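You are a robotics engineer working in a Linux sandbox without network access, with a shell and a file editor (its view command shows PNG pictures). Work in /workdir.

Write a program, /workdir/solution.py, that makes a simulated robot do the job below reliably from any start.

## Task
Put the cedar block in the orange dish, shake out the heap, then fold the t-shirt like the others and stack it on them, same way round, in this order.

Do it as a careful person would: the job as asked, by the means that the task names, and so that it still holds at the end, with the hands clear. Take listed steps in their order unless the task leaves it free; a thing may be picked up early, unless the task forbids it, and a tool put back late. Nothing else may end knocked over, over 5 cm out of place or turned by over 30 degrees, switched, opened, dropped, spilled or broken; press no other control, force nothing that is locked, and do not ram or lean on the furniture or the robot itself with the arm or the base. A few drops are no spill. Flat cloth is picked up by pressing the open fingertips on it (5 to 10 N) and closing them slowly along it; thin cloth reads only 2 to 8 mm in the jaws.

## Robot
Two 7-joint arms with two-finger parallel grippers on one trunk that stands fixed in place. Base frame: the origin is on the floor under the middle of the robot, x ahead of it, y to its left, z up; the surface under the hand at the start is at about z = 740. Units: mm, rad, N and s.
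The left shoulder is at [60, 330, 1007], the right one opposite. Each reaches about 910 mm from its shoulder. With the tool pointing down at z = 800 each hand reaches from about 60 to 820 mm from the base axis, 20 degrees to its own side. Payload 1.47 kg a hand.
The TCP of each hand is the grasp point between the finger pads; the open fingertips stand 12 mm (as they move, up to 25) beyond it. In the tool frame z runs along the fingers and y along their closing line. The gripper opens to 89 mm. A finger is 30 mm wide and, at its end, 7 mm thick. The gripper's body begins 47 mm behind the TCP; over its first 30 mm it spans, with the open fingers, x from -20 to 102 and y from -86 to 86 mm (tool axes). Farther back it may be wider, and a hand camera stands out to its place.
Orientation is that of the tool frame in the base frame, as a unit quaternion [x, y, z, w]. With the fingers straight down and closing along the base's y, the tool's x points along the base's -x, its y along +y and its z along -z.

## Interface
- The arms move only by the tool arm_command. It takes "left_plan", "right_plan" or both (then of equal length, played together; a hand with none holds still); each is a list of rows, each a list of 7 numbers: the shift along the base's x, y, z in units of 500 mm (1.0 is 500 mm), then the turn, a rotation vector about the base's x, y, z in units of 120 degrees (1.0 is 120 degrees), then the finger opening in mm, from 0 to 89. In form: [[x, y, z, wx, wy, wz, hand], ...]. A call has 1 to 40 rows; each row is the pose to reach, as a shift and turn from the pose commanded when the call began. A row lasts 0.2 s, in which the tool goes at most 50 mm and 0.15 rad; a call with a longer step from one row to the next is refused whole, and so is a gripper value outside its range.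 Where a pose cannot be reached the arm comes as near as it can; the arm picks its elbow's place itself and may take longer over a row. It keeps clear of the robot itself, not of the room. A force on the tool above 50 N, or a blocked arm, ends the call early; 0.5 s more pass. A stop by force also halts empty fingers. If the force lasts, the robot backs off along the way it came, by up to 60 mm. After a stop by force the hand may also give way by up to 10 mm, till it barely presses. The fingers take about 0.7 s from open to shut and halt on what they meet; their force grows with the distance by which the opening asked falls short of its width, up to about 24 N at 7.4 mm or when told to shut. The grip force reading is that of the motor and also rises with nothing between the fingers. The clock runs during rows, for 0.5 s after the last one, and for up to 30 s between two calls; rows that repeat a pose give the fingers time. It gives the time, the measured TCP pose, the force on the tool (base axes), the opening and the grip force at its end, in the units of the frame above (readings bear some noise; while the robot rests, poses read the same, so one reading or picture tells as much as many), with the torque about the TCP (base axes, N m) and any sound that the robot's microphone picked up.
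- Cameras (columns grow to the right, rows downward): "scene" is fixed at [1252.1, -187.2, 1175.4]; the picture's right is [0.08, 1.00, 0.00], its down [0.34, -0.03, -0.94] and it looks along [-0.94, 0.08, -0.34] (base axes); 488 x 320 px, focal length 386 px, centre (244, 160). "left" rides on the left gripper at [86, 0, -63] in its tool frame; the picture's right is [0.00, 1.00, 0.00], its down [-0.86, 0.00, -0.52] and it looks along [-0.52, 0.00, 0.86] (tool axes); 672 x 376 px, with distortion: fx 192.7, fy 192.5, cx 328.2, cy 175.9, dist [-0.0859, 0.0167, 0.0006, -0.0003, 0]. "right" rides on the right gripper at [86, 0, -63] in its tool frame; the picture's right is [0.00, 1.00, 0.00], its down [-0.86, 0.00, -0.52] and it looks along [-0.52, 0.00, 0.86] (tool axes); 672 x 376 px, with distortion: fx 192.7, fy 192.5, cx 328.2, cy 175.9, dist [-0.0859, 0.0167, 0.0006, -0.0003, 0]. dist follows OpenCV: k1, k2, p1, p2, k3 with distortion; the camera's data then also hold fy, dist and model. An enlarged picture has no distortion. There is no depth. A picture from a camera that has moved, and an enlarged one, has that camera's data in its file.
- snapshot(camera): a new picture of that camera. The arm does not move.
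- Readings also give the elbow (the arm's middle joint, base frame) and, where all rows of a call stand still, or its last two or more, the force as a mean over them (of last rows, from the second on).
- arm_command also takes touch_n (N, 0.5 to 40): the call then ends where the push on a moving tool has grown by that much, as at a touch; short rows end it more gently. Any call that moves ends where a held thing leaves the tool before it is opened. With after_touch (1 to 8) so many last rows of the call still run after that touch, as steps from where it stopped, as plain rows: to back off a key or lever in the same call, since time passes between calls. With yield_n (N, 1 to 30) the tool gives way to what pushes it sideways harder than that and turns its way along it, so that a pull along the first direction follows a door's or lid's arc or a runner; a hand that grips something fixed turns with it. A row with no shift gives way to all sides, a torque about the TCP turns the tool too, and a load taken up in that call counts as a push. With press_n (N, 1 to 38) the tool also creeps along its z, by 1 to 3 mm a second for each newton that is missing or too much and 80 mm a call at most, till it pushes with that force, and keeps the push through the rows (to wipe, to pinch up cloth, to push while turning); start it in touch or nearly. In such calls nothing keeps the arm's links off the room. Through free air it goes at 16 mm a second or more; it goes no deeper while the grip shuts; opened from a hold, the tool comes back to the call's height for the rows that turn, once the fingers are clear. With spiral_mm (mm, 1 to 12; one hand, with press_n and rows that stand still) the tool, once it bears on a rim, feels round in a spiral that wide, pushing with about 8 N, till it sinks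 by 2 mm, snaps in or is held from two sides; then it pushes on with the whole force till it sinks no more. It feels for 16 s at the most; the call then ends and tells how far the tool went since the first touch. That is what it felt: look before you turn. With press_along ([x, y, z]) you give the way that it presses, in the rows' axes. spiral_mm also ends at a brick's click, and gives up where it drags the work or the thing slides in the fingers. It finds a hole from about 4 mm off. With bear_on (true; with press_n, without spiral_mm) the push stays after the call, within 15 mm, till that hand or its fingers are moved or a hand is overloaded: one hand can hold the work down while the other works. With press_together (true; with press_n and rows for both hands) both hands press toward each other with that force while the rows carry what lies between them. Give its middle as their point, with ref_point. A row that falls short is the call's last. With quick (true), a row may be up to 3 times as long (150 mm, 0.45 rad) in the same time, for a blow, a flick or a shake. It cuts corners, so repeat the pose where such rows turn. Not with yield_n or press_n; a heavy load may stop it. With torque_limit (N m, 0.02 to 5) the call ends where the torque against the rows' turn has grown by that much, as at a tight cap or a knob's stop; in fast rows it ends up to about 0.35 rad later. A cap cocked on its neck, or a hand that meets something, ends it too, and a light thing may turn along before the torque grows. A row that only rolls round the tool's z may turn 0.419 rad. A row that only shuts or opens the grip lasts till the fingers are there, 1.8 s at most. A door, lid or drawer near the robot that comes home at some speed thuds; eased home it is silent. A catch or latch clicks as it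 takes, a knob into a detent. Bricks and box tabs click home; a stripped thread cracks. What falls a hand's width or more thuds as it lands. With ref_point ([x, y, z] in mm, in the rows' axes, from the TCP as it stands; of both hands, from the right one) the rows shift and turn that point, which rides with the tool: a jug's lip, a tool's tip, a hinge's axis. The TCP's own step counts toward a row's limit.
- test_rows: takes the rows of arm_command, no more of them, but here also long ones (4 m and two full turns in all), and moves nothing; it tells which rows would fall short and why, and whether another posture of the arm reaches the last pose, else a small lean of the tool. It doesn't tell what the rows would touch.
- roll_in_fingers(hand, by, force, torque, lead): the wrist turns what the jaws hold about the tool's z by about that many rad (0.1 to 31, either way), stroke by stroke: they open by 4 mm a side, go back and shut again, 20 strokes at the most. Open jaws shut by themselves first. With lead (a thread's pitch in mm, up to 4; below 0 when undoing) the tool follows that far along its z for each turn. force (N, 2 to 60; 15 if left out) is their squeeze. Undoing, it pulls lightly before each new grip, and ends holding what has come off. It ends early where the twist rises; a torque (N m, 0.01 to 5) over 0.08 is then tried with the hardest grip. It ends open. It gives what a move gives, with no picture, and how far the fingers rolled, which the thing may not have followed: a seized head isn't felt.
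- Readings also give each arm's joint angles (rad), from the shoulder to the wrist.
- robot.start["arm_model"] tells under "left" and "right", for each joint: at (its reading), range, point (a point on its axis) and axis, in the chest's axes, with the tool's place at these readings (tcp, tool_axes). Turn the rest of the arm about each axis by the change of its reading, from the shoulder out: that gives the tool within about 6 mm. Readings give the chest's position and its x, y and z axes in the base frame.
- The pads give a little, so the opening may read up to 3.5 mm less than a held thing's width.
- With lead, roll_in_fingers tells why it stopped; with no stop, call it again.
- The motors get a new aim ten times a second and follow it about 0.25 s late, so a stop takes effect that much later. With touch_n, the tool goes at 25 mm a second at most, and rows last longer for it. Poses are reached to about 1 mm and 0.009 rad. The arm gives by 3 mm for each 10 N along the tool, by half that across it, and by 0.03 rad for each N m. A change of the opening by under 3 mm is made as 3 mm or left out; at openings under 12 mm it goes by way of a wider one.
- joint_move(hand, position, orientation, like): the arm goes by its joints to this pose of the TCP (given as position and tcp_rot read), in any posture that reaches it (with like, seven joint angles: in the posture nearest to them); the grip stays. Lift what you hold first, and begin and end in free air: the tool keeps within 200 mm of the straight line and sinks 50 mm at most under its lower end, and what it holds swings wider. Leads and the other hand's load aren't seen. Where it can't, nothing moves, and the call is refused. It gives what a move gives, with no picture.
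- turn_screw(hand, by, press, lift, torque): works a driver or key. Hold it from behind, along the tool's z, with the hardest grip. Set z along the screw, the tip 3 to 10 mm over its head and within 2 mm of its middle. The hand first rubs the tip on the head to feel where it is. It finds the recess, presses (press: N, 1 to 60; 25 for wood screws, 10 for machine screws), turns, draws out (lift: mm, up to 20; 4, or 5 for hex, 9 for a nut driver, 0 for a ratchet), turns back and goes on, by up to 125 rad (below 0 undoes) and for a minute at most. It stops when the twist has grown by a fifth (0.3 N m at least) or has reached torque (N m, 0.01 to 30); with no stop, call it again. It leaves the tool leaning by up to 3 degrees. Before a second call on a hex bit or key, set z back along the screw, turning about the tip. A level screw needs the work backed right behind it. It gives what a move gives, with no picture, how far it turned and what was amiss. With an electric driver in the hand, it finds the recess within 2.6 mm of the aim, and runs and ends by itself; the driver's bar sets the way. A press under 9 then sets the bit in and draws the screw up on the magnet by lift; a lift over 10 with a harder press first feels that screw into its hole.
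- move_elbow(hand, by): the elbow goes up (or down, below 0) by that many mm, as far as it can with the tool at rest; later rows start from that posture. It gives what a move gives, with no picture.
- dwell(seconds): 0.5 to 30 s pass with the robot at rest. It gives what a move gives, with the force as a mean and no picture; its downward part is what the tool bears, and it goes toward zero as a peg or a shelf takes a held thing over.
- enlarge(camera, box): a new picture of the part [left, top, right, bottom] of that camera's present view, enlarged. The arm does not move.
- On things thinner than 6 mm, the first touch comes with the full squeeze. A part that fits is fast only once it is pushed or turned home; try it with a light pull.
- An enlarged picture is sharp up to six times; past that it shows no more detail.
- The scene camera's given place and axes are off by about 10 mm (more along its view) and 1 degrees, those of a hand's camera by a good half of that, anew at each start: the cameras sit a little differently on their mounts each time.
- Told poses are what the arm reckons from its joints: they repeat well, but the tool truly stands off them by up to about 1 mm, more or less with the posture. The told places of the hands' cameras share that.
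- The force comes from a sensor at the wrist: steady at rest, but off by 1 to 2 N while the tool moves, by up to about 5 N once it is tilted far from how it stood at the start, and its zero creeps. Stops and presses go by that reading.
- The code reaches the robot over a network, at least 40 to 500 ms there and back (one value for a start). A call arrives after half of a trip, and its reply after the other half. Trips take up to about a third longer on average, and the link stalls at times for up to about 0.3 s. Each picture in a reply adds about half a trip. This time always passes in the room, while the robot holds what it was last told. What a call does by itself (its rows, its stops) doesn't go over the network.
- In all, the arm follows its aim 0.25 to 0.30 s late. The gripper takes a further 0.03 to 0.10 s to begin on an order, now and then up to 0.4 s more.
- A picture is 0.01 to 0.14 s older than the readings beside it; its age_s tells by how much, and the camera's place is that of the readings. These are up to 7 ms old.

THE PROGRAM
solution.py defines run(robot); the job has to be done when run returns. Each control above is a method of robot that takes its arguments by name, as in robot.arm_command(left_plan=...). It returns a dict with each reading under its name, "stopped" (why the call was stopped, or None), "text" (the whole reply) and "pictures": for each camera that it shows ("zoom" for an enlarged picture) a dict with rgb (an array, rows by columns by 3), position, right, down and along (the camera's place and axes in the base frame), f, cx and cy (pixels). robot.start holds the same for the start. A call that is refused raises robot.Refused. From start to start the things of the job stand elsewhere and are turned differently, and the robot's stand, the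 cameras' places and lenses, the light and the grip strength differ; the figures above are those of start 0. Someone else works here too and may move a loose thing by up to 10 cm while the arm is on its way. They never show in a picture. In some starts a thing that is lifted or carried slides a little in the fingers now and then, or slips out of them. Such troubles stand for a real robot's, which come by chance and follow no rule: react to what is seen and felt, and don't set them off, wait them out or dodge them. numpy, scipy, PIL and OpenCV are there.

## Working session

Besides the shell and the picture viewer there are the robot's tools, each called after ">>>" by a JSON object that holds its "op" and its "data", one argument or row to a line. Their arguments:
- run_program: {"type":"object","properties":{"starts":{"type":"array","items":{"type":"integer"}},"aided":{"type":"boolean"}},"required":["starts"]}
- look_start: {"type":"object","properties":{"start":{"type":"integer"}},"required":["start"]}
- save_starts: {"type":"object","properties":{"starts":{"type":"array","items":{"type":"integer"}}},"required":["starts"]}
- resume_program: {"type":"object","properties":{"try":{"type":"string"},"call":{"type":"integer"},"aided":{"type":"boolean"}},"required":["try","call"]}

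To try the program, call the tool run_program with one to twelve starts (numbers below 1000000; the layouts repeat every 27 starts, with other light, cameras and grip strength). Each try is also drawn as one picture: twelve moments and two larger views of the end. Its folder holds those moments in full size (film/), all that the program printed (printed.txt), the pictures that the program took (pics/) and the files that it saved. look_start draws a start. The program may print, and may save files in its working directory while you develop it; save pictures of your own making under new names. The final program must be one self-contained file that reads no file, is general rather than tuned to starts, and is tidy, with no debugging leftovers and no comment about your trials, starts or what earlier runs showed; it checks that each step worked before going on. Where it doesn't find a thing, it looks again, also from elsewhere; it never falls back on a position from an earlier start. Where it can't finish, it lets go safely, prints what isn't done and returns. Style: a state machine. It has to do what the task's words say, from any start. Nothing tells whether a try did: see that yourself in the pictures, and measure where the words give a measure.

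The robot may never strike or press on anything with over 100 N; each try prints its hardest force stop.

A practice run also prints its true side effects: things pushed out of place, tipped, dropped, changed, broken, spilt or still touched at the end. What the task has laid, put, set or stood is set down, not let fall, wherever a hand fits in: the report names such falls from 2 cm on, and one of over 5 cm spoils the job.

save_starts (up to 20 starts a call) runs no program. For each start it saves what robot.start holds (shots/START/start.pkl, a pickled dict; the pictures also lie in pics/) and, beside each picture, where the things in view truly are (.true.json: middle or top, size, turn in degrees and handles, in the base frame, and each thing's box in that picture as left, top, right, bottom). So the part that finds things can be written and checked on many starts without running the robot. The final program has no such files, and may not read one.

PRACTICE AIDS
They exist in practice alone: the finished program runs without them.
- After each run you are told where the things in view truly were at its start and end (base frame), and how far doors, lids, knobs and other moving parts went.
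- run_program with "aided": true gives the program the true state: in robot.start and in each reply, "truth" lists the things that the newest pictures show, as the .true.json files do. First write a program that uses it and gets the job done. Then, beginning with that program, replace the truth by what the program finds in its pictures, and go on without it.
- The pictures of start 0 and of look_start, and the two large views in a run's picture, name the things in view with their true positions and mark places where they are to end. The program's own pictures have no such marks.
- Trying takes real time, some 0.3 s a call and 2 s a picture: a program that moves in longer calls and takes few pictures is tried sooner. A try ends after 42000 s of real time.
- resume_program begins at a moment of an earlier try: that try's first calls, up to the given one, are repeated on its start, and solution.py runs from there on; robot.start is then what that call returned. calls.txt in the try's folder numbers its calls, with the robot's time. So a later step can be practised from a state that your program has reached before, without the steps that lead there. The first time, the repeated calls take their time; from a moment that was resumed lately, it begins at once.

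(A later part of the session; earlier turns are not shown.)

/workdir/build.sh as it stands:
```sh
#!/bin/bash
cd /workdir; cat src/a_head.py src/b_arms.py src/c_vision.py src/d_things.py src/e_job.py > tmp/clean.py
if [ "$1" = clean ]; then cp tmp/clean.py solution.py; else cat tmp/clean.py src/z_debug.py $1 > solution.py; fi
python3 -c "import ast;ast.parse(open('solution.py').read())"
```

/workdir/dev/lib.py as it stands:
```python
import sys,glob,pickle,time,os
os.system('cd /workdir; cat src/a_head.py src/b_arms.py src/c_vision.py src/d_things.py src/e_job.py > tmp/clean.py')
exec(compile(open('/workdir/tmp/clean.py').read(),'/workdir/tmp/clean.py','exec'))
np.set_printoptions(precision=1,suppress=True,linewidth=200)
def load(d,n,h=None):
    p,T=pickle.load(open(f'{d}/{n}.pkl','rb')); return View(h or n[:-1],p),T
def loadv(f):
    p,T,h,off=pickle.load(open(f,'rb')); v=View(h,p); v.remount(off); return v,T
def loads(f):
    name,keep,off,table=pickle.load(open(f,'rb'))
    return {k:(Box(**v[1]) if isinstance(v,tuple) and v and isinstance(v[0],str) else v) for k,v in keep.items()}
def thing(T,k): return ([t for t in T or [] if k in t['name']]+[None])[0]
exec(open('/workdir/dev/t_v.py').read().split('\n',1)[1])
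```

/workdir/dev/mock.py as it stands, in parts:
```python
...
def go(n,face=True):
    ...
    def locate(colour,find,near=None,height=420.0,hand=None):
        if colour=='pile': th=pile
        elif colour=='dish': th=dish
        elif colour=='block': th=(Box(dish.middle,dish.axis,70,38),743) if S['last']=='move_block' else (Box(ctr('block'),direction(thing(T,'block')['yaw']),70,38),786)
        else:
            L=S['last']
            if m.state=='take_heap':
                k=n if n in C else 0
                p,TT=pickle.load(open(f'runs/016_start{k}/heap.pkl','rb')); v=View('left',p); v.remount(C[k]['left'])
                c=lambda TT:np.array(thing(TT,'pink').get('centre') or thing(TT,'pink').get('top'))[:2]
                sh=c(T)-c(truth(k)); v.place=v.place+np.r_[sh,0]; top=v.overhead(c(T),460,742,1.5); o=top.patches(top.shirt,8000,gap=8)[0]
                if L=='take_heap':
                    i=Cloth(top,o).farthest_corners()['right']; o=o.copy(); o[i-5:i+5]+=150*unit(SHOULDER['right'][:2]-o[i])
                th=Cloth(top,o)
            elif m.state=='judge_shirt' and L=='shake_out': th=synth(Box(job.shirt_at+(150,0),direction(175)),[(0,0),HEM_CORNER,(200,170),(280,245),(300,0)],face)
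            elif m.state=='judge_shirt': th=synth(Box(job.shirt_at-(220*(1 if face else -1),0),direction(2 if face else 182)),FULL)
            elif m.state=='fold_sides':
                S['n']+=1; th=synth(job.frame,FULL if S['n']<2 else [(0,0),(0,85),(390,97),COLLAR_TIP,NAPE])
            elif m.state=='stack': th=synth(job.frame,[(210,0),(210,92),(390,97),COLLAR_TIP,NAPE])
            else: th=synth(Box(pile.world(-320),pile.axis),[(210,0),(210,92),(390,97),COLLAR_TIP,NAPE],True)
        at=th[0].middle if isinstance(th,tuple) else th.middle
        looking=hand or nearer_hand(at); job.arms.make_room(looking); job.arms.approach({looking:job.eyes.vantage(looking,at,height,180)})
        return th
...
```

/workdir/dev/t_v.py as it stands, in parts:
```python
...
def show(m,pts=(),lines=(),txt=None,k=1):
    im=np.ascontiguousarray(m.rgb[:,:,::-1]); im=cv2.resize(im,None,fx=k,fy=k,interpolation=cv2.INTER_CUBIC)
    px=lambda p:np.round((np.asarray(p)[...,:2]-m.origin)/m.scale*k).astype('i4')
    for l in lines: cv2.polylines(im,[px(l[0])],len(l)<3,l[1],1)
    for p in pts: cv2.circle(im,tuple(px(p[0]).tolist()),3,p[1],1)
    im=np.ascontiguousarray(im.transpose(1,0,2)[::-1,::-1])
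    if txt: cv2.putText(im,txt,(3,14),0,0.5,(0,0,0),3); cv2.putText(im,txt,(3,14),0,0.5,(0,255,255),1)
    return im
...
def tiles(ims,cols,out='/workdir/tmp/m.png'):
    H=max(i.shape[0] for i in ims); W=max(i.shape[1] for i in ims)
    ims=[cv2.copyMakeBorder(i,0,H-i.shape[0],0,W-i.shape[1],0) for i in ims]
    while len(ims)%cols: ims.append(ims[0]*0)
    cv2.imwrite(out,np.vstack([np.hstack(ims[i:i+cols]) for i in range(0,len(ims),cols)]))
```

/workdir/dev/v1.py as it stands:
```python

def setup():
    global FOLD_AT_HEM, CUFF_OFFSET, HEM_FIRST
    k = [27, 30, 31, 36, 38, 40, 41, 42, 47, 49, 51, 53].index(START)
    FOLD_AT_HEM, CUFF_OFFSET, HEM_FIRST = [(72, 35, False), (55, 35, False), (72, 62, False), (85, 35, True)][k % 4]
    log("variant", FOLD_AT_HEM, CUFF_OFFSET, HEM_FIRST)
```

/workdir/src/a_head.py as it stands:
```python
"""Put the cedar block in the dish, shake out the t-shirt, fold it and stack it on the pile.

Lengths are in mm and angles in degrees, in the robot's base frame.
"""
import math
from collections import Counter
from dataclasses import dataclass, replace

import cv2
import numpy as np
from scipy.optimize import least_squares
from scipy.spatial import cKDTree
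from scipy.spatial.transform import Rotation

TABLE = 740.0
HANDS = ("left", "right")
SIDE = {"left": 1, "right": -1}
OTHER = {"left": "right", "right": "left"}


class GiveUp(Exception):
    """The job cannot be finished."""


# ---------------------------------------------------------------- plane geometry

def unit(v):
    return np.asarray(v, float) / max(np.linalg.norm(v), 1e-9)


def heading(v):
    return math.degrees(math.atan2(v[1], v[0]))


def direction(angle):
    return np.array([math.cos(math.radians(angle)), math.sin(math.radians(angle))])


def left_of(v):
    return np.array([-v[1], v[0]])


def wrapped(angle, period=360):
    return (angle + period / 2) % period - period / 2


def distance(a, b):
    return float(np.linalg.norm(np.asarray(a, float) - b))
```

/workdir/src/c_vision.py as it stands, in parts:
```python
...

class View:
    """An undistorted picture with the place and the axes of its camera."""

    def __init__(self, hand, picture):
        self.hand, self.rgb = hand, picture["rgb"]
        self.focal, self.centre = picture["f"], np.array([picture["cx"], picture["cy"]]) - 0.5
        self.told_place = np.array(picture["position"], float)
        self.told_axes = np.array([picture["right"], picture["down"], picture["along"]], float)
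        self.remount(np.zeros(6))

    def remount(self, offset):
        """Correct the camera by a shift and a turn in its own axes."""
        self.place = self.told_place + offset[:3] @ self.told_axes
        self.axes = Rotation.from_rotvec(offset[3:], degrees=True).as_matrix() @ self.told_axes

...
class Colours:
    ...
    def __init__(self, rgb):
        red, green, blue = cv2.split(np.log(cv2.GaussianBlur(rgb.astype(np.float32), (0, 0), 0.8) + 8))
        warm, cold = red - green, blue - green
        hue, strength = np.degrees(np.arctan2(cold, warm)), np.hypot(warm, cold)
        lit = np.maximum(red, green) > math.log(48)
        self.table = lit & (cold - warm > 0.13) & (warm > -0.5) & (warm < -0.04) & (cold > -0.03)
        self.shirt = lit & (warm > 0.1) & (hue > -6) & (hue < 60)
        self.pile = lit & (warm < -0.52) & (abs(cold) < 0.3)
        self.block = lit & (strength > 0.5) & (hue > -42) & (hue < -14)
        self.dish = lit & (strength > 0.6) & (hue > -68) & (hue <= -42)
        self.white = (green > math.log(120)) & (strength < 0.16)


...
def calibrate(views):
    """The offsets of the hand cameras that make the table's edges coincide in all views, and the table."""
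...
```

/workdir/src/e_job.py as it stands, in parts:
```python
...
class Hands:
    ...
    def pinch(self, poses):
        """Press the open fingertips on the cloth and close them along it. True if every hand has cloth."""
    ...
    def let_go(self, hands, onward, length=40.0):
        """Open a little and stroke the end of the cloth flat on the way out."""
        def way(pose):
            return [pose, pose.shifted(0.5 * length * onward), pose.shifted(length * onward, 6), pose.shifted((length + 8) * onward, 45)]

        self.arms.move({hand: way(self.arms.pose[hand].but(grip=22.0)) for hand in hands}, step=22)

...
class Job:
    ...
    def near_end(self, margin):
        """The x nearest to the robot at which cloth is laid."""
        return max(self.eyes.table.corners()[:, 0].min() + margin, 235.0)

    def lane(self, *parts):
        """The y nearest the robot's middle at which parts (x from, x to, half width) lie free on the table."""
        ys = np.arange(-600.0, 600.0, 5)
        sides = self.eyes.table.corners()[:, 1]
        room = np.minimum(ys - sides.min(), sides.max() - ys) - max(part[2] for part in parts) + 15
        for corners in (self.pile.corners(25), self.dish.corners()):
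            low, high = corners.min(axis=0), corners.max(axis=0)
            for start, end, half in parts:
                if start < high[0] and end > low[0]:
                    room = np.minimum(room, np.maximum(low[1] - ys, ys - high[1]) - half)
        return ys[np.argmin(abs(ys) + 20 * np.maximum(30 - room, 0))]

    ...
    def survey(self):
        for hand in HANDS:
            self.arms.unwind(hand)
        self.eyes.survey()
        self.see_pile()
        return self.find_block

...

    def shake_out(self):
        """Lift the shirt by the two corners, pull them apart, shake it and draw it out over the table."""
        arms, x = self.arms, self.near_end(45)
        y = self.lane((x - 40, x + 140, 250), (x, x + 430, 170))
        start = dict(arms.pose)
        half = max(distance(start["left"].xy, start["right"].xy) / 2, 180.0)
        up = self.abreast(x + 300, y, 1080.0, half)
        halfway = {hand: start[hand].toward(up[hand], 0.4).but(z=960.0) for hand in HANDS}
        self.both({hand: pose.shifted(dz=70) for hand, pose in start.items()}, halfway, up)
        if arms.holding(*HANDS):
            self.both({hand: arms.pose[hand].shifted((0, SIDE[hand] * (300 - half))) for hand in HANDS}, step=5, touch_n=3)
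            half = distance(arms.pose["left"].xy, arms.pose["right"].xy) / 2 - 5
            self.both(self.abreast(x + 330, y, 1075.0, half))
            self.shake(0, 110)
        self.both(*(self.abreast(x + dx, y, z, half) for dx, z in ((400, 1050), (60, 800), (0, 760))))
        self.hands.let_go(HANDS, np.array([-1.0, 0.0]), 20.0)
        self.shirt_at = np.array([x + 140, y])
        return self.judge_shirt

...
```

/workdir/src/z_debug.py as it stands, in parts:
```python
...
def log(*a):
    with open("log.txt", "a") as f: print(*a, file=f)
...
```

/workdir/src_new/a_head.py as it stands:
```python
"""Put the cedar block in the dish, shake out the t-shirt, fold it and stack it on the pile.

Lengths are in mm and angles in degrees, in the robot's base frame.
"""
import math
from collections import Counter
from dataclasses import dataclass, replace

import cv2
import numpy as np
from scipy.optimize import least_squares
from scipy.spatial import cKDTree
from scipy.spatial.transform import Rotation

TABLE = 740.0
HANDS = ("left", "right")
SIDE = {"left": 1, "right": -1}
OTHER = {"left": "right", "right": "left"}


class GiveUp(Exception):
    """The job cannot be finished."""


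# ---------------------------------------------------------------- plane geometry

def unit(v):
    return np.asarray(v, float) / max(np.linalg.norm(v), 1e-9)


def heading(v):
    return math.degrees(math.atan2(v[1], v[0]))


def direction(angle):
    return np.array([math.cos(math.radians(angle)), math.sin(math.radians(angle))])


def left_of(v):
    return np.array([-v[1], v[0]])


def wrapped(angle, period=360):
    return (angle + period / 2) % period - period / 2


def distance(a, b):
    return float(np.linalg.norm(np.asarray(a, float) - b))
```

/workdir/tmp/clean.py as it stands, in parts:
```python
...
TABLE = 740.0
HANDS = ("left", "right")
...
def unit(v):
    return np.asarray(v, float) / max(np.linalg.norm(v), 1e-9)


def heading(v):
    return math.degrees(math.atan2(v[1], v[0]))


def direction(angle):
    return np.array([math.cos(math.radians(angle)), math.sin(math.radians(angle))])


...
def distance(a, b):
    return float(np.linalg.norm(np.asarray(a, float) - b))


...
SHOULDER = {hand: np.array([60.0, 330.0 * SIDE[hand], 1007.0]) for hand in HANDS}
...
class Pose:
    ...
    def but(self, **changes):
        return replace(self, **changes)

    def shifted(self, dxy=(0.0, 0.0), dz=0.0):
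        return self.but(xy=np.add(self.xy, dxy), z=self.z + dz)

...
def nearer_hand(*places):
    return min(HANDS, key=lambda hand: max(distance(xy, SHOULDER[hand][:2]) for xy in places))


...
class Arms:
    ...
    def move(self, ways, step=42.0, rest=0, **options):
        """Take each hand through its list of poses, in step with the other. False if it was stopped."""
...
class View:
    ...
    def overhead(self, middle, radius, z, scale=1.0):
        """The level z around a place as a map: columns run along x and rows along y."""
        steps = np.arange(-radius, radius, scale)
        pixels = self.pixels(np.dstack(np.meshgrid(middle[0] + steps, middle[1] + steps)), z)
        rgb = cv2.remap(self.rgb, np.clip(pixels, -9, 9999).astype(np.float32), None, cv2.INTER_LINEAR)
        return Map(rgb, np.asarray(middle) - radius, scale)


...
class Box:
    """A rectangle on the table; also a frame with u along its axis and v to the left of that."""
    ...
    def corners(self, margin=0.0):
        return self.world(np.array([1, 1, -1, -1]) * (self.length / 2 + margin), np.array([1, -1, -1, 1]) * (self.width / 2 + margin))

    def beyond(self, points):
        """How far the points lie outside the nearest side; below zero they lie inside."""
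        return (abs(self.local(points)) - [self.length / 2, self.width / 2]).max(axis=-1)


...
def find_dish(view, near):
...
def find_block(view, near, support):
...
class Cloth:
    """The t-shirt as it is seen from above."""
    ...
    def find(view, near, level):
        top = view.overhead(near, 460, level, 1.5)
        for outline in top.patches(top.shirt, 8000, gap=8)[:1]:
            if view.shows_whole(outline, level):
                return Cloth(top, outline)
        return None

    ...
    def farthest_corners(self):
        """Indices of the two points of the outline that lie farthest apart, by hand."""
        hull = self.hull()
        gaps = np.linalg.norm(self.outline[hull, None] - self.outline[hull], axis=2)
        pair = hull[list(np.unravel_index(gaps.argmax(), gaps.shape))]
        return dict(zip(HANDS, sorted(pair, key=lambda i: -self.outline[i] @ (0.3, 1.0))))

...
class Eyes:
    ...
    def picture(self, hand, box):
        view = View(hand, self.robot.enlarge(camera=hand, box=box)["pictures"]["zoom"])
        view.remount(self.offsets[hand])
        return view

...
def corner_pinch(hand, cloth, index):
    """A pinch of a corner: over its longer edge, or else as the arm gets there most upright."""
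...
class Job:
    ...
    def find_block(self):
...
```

```bash
cd /workdir && cat > dev/t_col.py <<'EOF'
exec(open('/workdir/dev/lib.py').read())
def chroma(rgb):
    r,g,b=cv2.split(np.log(cv2.GaussianBlur(rgb.astype(np.float32),(0,0),0.8)+8)); return r-g,b-g,g
f2=lambda *a:'('+','.join(f'{x:.2f}' for x in a)+')'
for s in (27,30,31,36,38,40,41,42,47,49,51,53):
    d=f'runs/017_start{s}'; out=[]
    v,T=loadv(sorted(glob.glob(d+'/v*_survey.pkl'))[-1]); w,c,g=chroma(v.rgb)
    t=(c-w>0.03)&(w<-0.03)&(w>-0.5)&(c>-0.08)&(g>4); out.append('tab'+f2(np.median(w[t]),np.median(c[t]),np.exp(np.median(g[t]))))
    pile=np.array(thing(T,'teal')['centre'][:2]); m=v.overhead(pile,70,786); w,c,g=chroma(m.rgb); k=(g>np.percentile(g,90)); out.append('white'+f2(np.median(w[k]),np.median(c[k]),np.exp(np.median(g[k]))))
    out.append('teal'+f2(np.median(w),np.median(c)))
    v,T=loadv(sorted(glob.glob(d+'/v*_take_heap.pkl'))[0]); w,c,g=chroma(v.rgb)
    t=(c-w>0.03)&(w<-0.03)&(w>-0.5)&(c>-0.08)&(g>4); out.append('| tab'+f2(np.median(w[t]),np.median(c[t]),np.exp(np.median(g[t]))))
    p=thing(T,'pink'); m=v.overhead(np.array((p.get('centre') or p['top'])[:2]),60,790); w,c,g=chroma(m.rgb); h=np.degrees(np.arctan2(c,w))
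    out.append('pink w'+f2(*np.percentile(w,[3,50]))+' hue'+str(np.percentile(h,[3,50,97]).round().tolist()))
    print(s,*out)
EOF
python3 dev/t_col.py
```

```text
27 tab(-0.24,0.11,144.00) white(-0.05,-0.02,216.88) teal(-1.01,-0.02) | tab(-0.24,0.10,147.70) pink w(0.21,0.44) hue[18.0, 21.0, 27.0]
30 tab(-0.23,0.09,181.46) white(-0.06,-0.01,255.32) teal(-0.99,-0.03) | tab(-0.18,0.05,163.65) pink w(0.23,0.45) hue[12.0, 16.0, 19.0]
31 tab(-0.23,0.08,172.67) white(-0.07,-0.01,245.85) teal(-0.97,-0.03) | tab(-0.19,0.07,167.39) pink w(0.19,0.38) hue[15.0, 21.0, 28.0]
36 tab(-0.17,0.10,168.14) white(-0.01,-0.01,227.59) teal(-0.92,0.01) | tab(-0.20,0.11,186.43) pink w(0.18,0.41) hue[19.0, 25.0, 35.0]
38 tab(-0.22,0.09,183.80) white(-0.03,-0.01,257.91) teal(-0.96,-0.01) | tab(-0.24,0.11,179.75) pink w(0.18,0.35) hue[23.0, 28.0, 34.0]
40 tab(-0.18,0.03,166.46) white(-0.04,-0.05,236.77) teal(-0.92,-0.10) | tab(-0.14,0.00,192.39) pink w(0.12,0.38) hue[5.0, 11.0, 18.0]
41 tab(-0.24,0.09,157.62) white(-0.04,-0.04,240.76) teal(-1.03,-0.04) | tab(-0.27,0.11,177.72) pink w(0.16,0.45) hue[19.0, 23.0, 40.0]
42 tab(-0.16,0.07,164.30) white(-0.01,-0.04,236.02) teal(-0.93,-0.05) | tab(-0.16,0.08,160.98) pink w(0.27,0.47) hue[15.0, 18.0, 21.0]
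47 tab(-0.19,0.04,164.70) white(-0.03,-0.06,233.09) teal(-0.96,-0.09) | tab(-0.19,0.02,172.22) pink w(0.22,0.41) hue[10.0, 14.0, 16.0]
49 tab(-0.09,-0.01,175.77) white(0.02,-0.10,243.76) teal(-0.84,-0.15) | tab(-0.11,0.01,174.37) pink w(0.36,0.58) hue[-3.0, 10.0, 13.0]
51 tab(-0.23,0.06,132.44) white(-0.05,-0.07,217.88) teal(-1.02,-0.09) | tab(-0.24,0.06,167.42) pink w(0.23,0.47) hue[13.0, 17.0, 23.0]
53 tab(-0.25,0.15,146.47) white(-0.06,0.01,222.30) teal(-1.02,0.02) | tab(-0.22,0.12,207.19) pink w(0.05,0.36) hue[21.0, 29.0, 47.0]
```

```bash
cd /workdir && python3 - <<'EOF'
p='src/c_vision.py'; s=open(p).read()
s=s.replace('''class View:
    """An undistorted picture with the place and the axes of its camera."""

    def __init__(self, hand, picture):
        self.hand, self.rgb = hand, picture["rgb"]
''','''TABLE_TINT = (-0.2, 0.09)


def tints(rgb):
    """Logarithms of red over green, of blue over green and of the brightness."""
    red, green, blue = cv2.split(np.log(cv2.GaussianBlur(rgb.astype(np.float32), (0, 0), 0.8) + 8))
    return red - green, blue - green, np.maximum(red, green)


def without_cast(rgb):
    """The picture with its colours balanced on the table top."""
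    warm, cold, light = tints(rgb)
    table = (cold - warm > 0.03) & (warm > -0.45) & (warm < -0.03) & (cold > -0.1) & (light > math.log(70))
    if table.mean() < 0.04:
        return rgb
    gains = np.exp([TABLE_TINT[0] - np.median(warm[table]), 0.0, TABLE_TINT[1] - np.median(cold[table])])
    return np.clip((rgb + 8.0) * gains - 8, 0, 255).astype(np.uint8)


class View:
    """An undistorted picture with the place and the axes of its camera."""

    def __init__(self, hand, picture):
        self.hand, self.rgb = hand, without_cast(picture["rgb"])
''')
s=s.replace('''        red, green, blue = cv2.split(np.log(cv2.GaussianBlur(rgb.astype(np.float32), (0, 0), 0.8) + 8))
        warm, cold = red - green, blue - green
        hue, strength = np.degrees(np.arctan2(cold, warm)), np.hypot(warm, cold)
        lit = np.maximum(red, green) > math.log(48)
        self.table = lit & (cold - warm > 0.13) & (warm > -0.5) & (warm < -0.04) & (cold > -0.03)
        self.shirt = lit & (warm > 0.1) & (hue > -6) & (hue < 60)
''','''        warm, cold, light = tints(rgb)
        hue, strength = np.degrees(np.arctan2(cold, warm)), np.hypot(warm, cold)
        lit = light > math.log(48)
        self.table = lit & (cold - warm > 0.12) & (warm > -0.5) & (warm < -0.04) & (cold > -0.03)
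        self.shirt = lit & (warm > 0.08) & (hue > -4) & (hue < 60)
''')
s=s.replace("self.white = (green > math.log(120)) & (strength < 0.16)","self.white = (light > math.log(120)) & (strength < 0.16) & (warm < 0.03)")
open(p,'w').write(s)
EOF
cat > dev/t_cal2.py <<'EOF'
exec(open('/workdir/dev/lib.py').read())
import json
def wide(d):
    V=[]
    for f,h in zip(sorted(glob.glob(d+'/pics/*_zoom.json'))[:10],['left','right']*3+['left']*2+['right']*2):
        p=json.load(open(f)); p['rgb']=cv2.imread(f[:-4]+'png')[:,:,::-1]; V.append(View(h,p))
    return V
if __name__=='__main__':
  for s in (27,30,31,36,38,40,41,42,47,49,51,53):
    d=f'runs/017_start{s}'; off,tab=calibrate(wide(d)); out=[]
    for f in sorted(glob.glob(d+'/v*.pkl'))[:3]:
        v,T=loadv(f); v.remount(off[v.hand]); b=thing(T,'block'); di=thing(T,'dish')
        if b and 'centre' in b:
            x=find_block(v,np.array(b['centre'][:2]),b['foot_top_z'][0]); out.append(x and 'B'+str((x.middle-b['centre'][:2]).round()))
        if di:
            c=np.array((di.get('centre') or di['top'])[:2]); x=find_dish(v,c); out.append(x and 'D'+str((x.middle-c).round()))
    print(s,round(tab.length),round(tab.width),round(heading(tab.axis),1),off['left'],off['right'],*out)
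EOF
python3 dev/t_cal2.py
```

```text
27 1295 796 89.9 [ 2.7 -4.1 -6.7  0.5  0.8 -0. ] [-0.7 -9.7  6.8 -0.2  0.7 -0.5] B[-1.  2.] None None D[-1. -0.] B[-1.  2.] None
30 1298 800 90.3 [-0.8 -1.8  0.3  0.6  0.4  0.5] [-4.8 -2.6  6.8  0.1  0.7  1.2] B[4. 1.] None None D[4. 1.] B[4. 2.] None
31 1301 799 89.9 [-2.9 -5.1  4.2 -0.4 -0.1 -0.1] [ -0.5   1.1 -10.9  -0.2  -0.5   0. ] B[ 0. -1.] None None D[ 0. -2.] B[-1. -1.] None
36 1302 800 89.9 [ 1.4 -0.4 -8.1 -0.1  0.2 -0.1] [-6.1  6.4 -7.9 -0.2  0.3 -0.1] B[ 1. -2.] None None D[ 1. -2.] B[ 1. -2.] None
38 1301 800 90.0 [ 1.1 -2.9  4.3  0.  -0.4  0.4] [ 5.4 -7.1  6.3 -0.2  0.2  0.1] B[ 0. -3.] None None D[ 0. -4.] B[ 1. -3.] None
40 1302 800 90.0 [ -9.4   3.  -19.5  -0.3  -0.4   0.1] [ 0.7  0.7 -3.3 -0.6  0.  -0.1] B[ 1. -1.] D[-8. -2.] None D[ 1. -1.] B[ 2. -0.] None
41 1298 796 90.0 [ 2.4  0.6  3.1 -0.   0.5 -0. ] [-2.4  2.1 -7.1 -0.1  0.  -0.4] B[ 0. -1.] None None D[-1. -2.] B[ 0. -1.] None
42 1299 799 90.0 [-1.  -1.5 -7.4  1.1  0.3  0.3] [ 2.9 -1.9 -0.   0.1  0.7 -0.5] B[-0. -1.] None None D[ 0. -2.] B[-0. -1.] None
47 1297 796 89.7 [ 5.4 -0.4 -6.9  0.4  0.1  0. ] [ 6.5 -2.8  0.9 -0.2 -0.3 -0.1] B[-1. -3.] None None D[-1. -3.] B[-2. -3.] None
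49 1298 799 90.1 [-3.   2.4 -2.4 -0.1  0.1  0.4] [-2.9 -0.6 -6.3 -0.3 -0.1 -0.6] B[2. 1.] None None D[0. 0.] B[2. 2.] None
51 1295 794 90.1 [-9.4  1.5 -1.8 -0.5  0.6  0.8] [-1.  -0.2 -0.7  0.2  0.  -0.2] B[ 1. -0.] None None D[ 1. -3.] B[ 2. -1.] None
53 1298 797 89.9 [-3.7 -3.7 -7.9 -0.4 -0.2 -0. ] [ 1.2 -1.9 -6.1 -0.2 -0.3  0.5] B[-1. -0.] None None D[-1. -2.] B[-1. -0.] None
```

```bash
cd /workdir && cat > dev/t_h.py <<'EOF'
exec(open('/workdir/dev/lib.py').read())
ims=[]
for s in (31,36,38,41,47,51,53):
    d=f'runs/017_start{s}'
    v,T=loadv(sorted(glob.glob(d+'/v*_take_heap.pkl'))[-1]); p=thing(T,'pink'); c=np.array((p.get('centre') or p['top'])[:2])
    cl=Cloth.find(v,c,742); k=cl.farthest_corners(); lines=[]
    for h in HANDS:
        ps=corner_pinch(h,cl,k[h]); cd=direction(ps.yaw+90)
        for sg in (1,-1): lines.append((Box(ps.xy+sg*23.5*cd,cd,7,30).corners(),(255,0,0)))
    ims.append(show(v.overhead(c,200,742,1.0),lines=lines,txt=str(s)))
tiles(ims,4)
EOF
python3 dev/t_h.py
```

```text
(no output)
```

View /workdir/tmp/m.png

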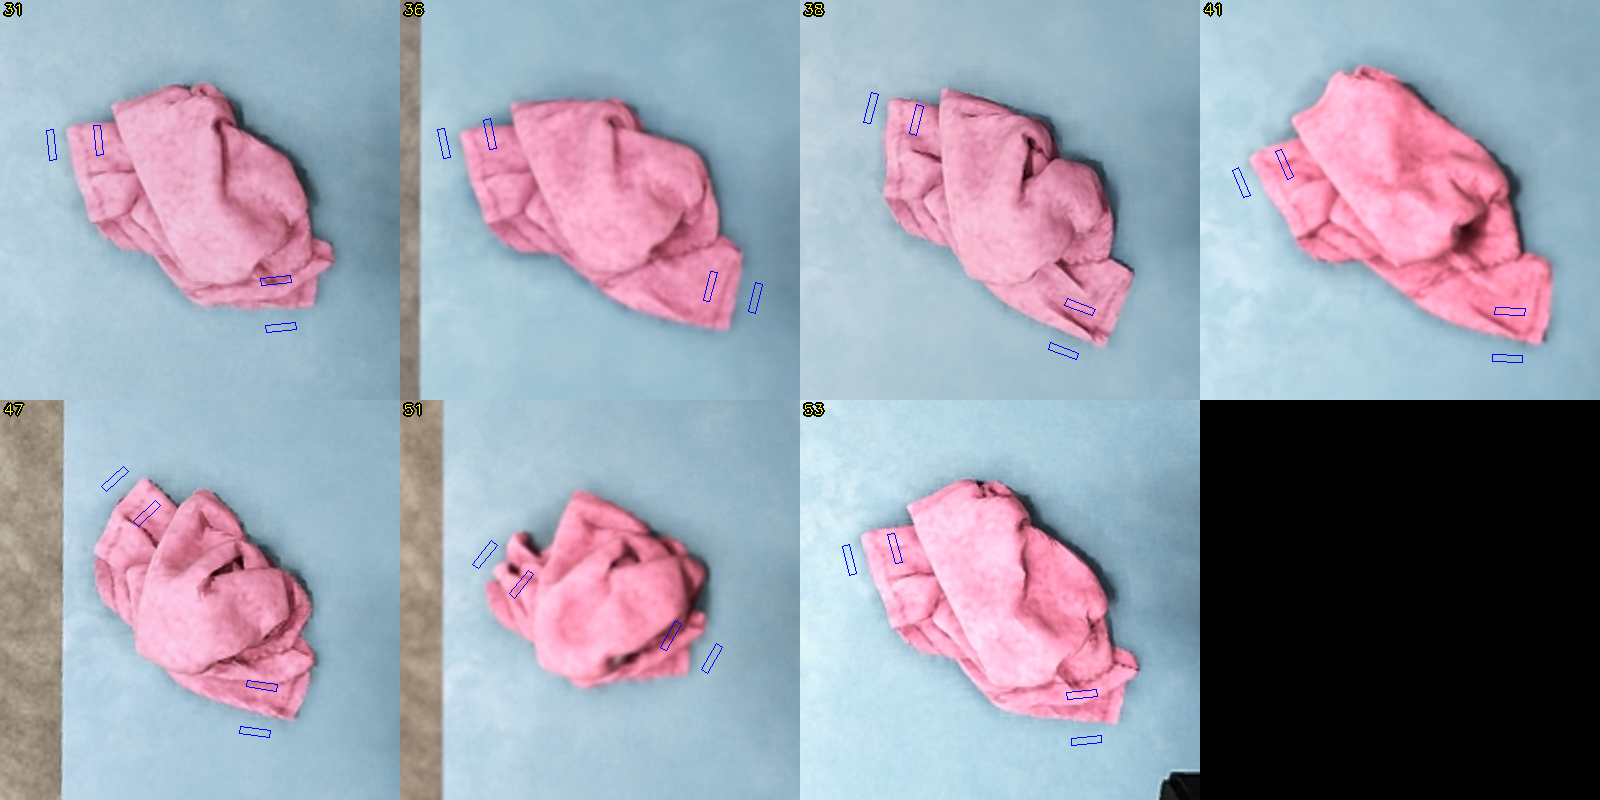

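```bash
cd /workdir && python3 - <<'EOF'
p='src/e_job.py'; s=open(p).read()
old=s[s.index("        for hand in HANDS:\n            if np.linalg.norm(poses[hand].lean) > 26"):s.index("    def shake_out(")]
new='''        if max(np.linalg.norm(pose.lean) for pose in poses.values()) > 27 and self.draw_nearer(cloth, corners):
            return self.take_heap
        return self.shake_out if self.hands.pinch(poses) else self.take_heap

    def draw_nearer(self, cloth, corners):
        """Draw the heap along by one corner till each hand gets at its own. False if that would not help."""
        tips = {hand: cloth.outline[index] for hand, index in corners.items()}
        drags = ((lead, direction(heading(tips[lead] - cloth.middle) + swerve), length)
                 for length in range(0, 600, 10) for swerve in sorted(range(-50, 51, 10), key=abs) for lead in HANDS)
        for lead, onward, length in drags:
            moved = {hand: tips[hand] + max(length - (0 if hand == lead else 40), 0) * onward for hand in HANDS}
            if all(distance(moved[hand], SHOULDER[hand][:2]) < 750 for hand in HANDS) and self.is_free(moved[lead], 60):
                break
        else:
            return False
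        if length == 0:
            return False
        hand = nearer_hand(tips[lead])
        pose = corner_pinch(hand, cloth, corners[lead])
        if self.hands.pinch({hand: pose}):
            start = pose.but(grip=0.0)
            end = start.but(xy=pose.xy + max(length, 60) * onward, z=TABLE + 5, lean=(0, 0))
            self.arms.move({hand: [start.shifted(10 * onward, 25), end.shifted(-15 * onward, 20), end]}, step=35)
            self.hands.let_go([hand], onward, 25.0)
            self.shirt_at = cloth.middle + (length - 40) * onward
        return True

'''
s=s.replace(old,new)
s=s.replace('''    def lane(self, *parts):''','''    def is_free(self, place, margin):
        return (place[0] > self.near_end(margin) and self.eyes.table.beyond(place) < -margin
                and min(self.pile.beyond(place) - 25, self.dish.beyond(place)) > margin)

    def lane(self, *parts):''')
open(p,'w').write(s)
p='dev/mock.py'; s=open(p).read()
s=s.replace("""                if L=='take_heap':
                    i=Cloth(top,o).farthest_corners()['right']; o=o.copy(); o[i-5:i+5]+=150*unit(SHOULDER['right'][:2]-o[i])
""","""                if L=='take_heap':
                    mv=job.shirt_at-Cloth(top,o).middle; mv=mv+40*unit(mv); o=o+mv; top.origin=top.origin+mv; m.warn['drag']=mv.round().tolist()
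""")
open(p,'w').write(s)
EOF
python3 dev/mock.py 2>&1 | cut -c1-200; python3 dev/mock.py 1 2>&1 | cut -c1-250 | head -8
```

```text
0 lane [235.2   0.4] 14 91 {'survey:J7r': 171}
1 lane [250.3  65.1] 14 91 {}
2 lane [315.2  70. ] 15 98 {'drag': [-90.0, -43.0]}
3 lane [235.2  40.4] 14 91 {'survey:J7r': 176}
4 lane [346.2  65. ] 15 98 {'drag': [-135.0, -37.0], 'fold_sides:lowleanr': 25}
5 lane [235.2  30.4] 14 91 {}
6 lane [246.2  -0. ] 14 91 {'survey:J7r': 170}
7 lane [263.2  70.4] 14 91 {}
8 lane [298.2 -84.5] 14 88 {}
9 lane [350.2  20.5] 15 98 {'drag': [-159.0, -15.0]}
10 lane [249.2 -74.6] 14 88 {}
11 lane [298.2 120.4] 15 96 {'drag': [-94.0, -58.0]}
12 lane [266.2  -0. ] 14 91 {}
13 lane [235.2   0.4] 14 91 {}
14 lane [347.2 165.4] 15 96 {'drag': [-153.0, -129.0], 'take_heap:lowleanr': 24, 'fold_in_half:lowleanr': 26}
15 lane [ 245.2 -144.6] 14 87 {}
16 lane [255.2  25. ] 15 98 {'drag': [-57.0, -40.0]}
17 lane [312.2   0. ] 14 91 {}
18 lane [280.2  40.5] 14 91 {}
19 lane [254.2  25. ] 14 91 {}
20 lane [317.2  30.4] 14 91 {'take_heap:lowleanr': 26}
21 lane [284.2  -0. ] 14 91 {'survey:J7r': 174}
22 lane [235.2 385.5] 15 100 {'drag': [-160.0, -300.0], 'lay_flat:reachr': 20, 'fold_in_half:lowleanr': 54, 'fold_in_half:reachr': 9}
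23 lane [246.2  -0. ] 14 91 {'survey:J7r': 179}
24 lane [ 235.2 -159.6] 15 93 {'drag': [-126.0, 33.0]}
25 lane [235.2  45.4] 14 91 {}
26 lane [346.2 160.4] 15 96 {'drag': [-108.0, -90.0], 'fold_in_half:lowleanr': 26}
['survey', 'find_block', 'move_block', 'find_block', 'take_heap', 'take_heap', 'shake_out', 'judge_shirt', 'lay_flat', 'judge_shirt', 'fold_sides', 'fold_in_half', 'stack', 'smooth', 'check'] {'survey
0 lane [674.5  -0.1] 14 88 {'survey:J7r': 171}
1 lane [689.5  64.9] 14 89 {}
2 lane [754.5  70. ] 15 96 {'drag': [-90.0, -43.0], 'fold_in_half:lowleanr': 55, 'fold_in_half:close': 16, 'stack:close': 16}
3 lane [674.5  39.9] 14 89 {'survey:J7r': 176}
4 lane [785.6  64.9] 15 96 {'drag': [-135.0, -37.0], 'fold_in_half:lowleanl': 45, 'fold_in_half:lowleanr': 59, 'fold_in_half:close': 12, 'stack:close': 12}
5 lane [674.6  29.9] 14 89 {}
6 lane [685.5  -0.1] 14 88 {'survey:J7r': 170}
7 lane [702.6  70. ] 14 89 {'fold_in_half:close': 7, 'stack:close': 7}
```

```bash
cd /workdir && ./build.sh dev/v1.py
```

```text
(no output)
```

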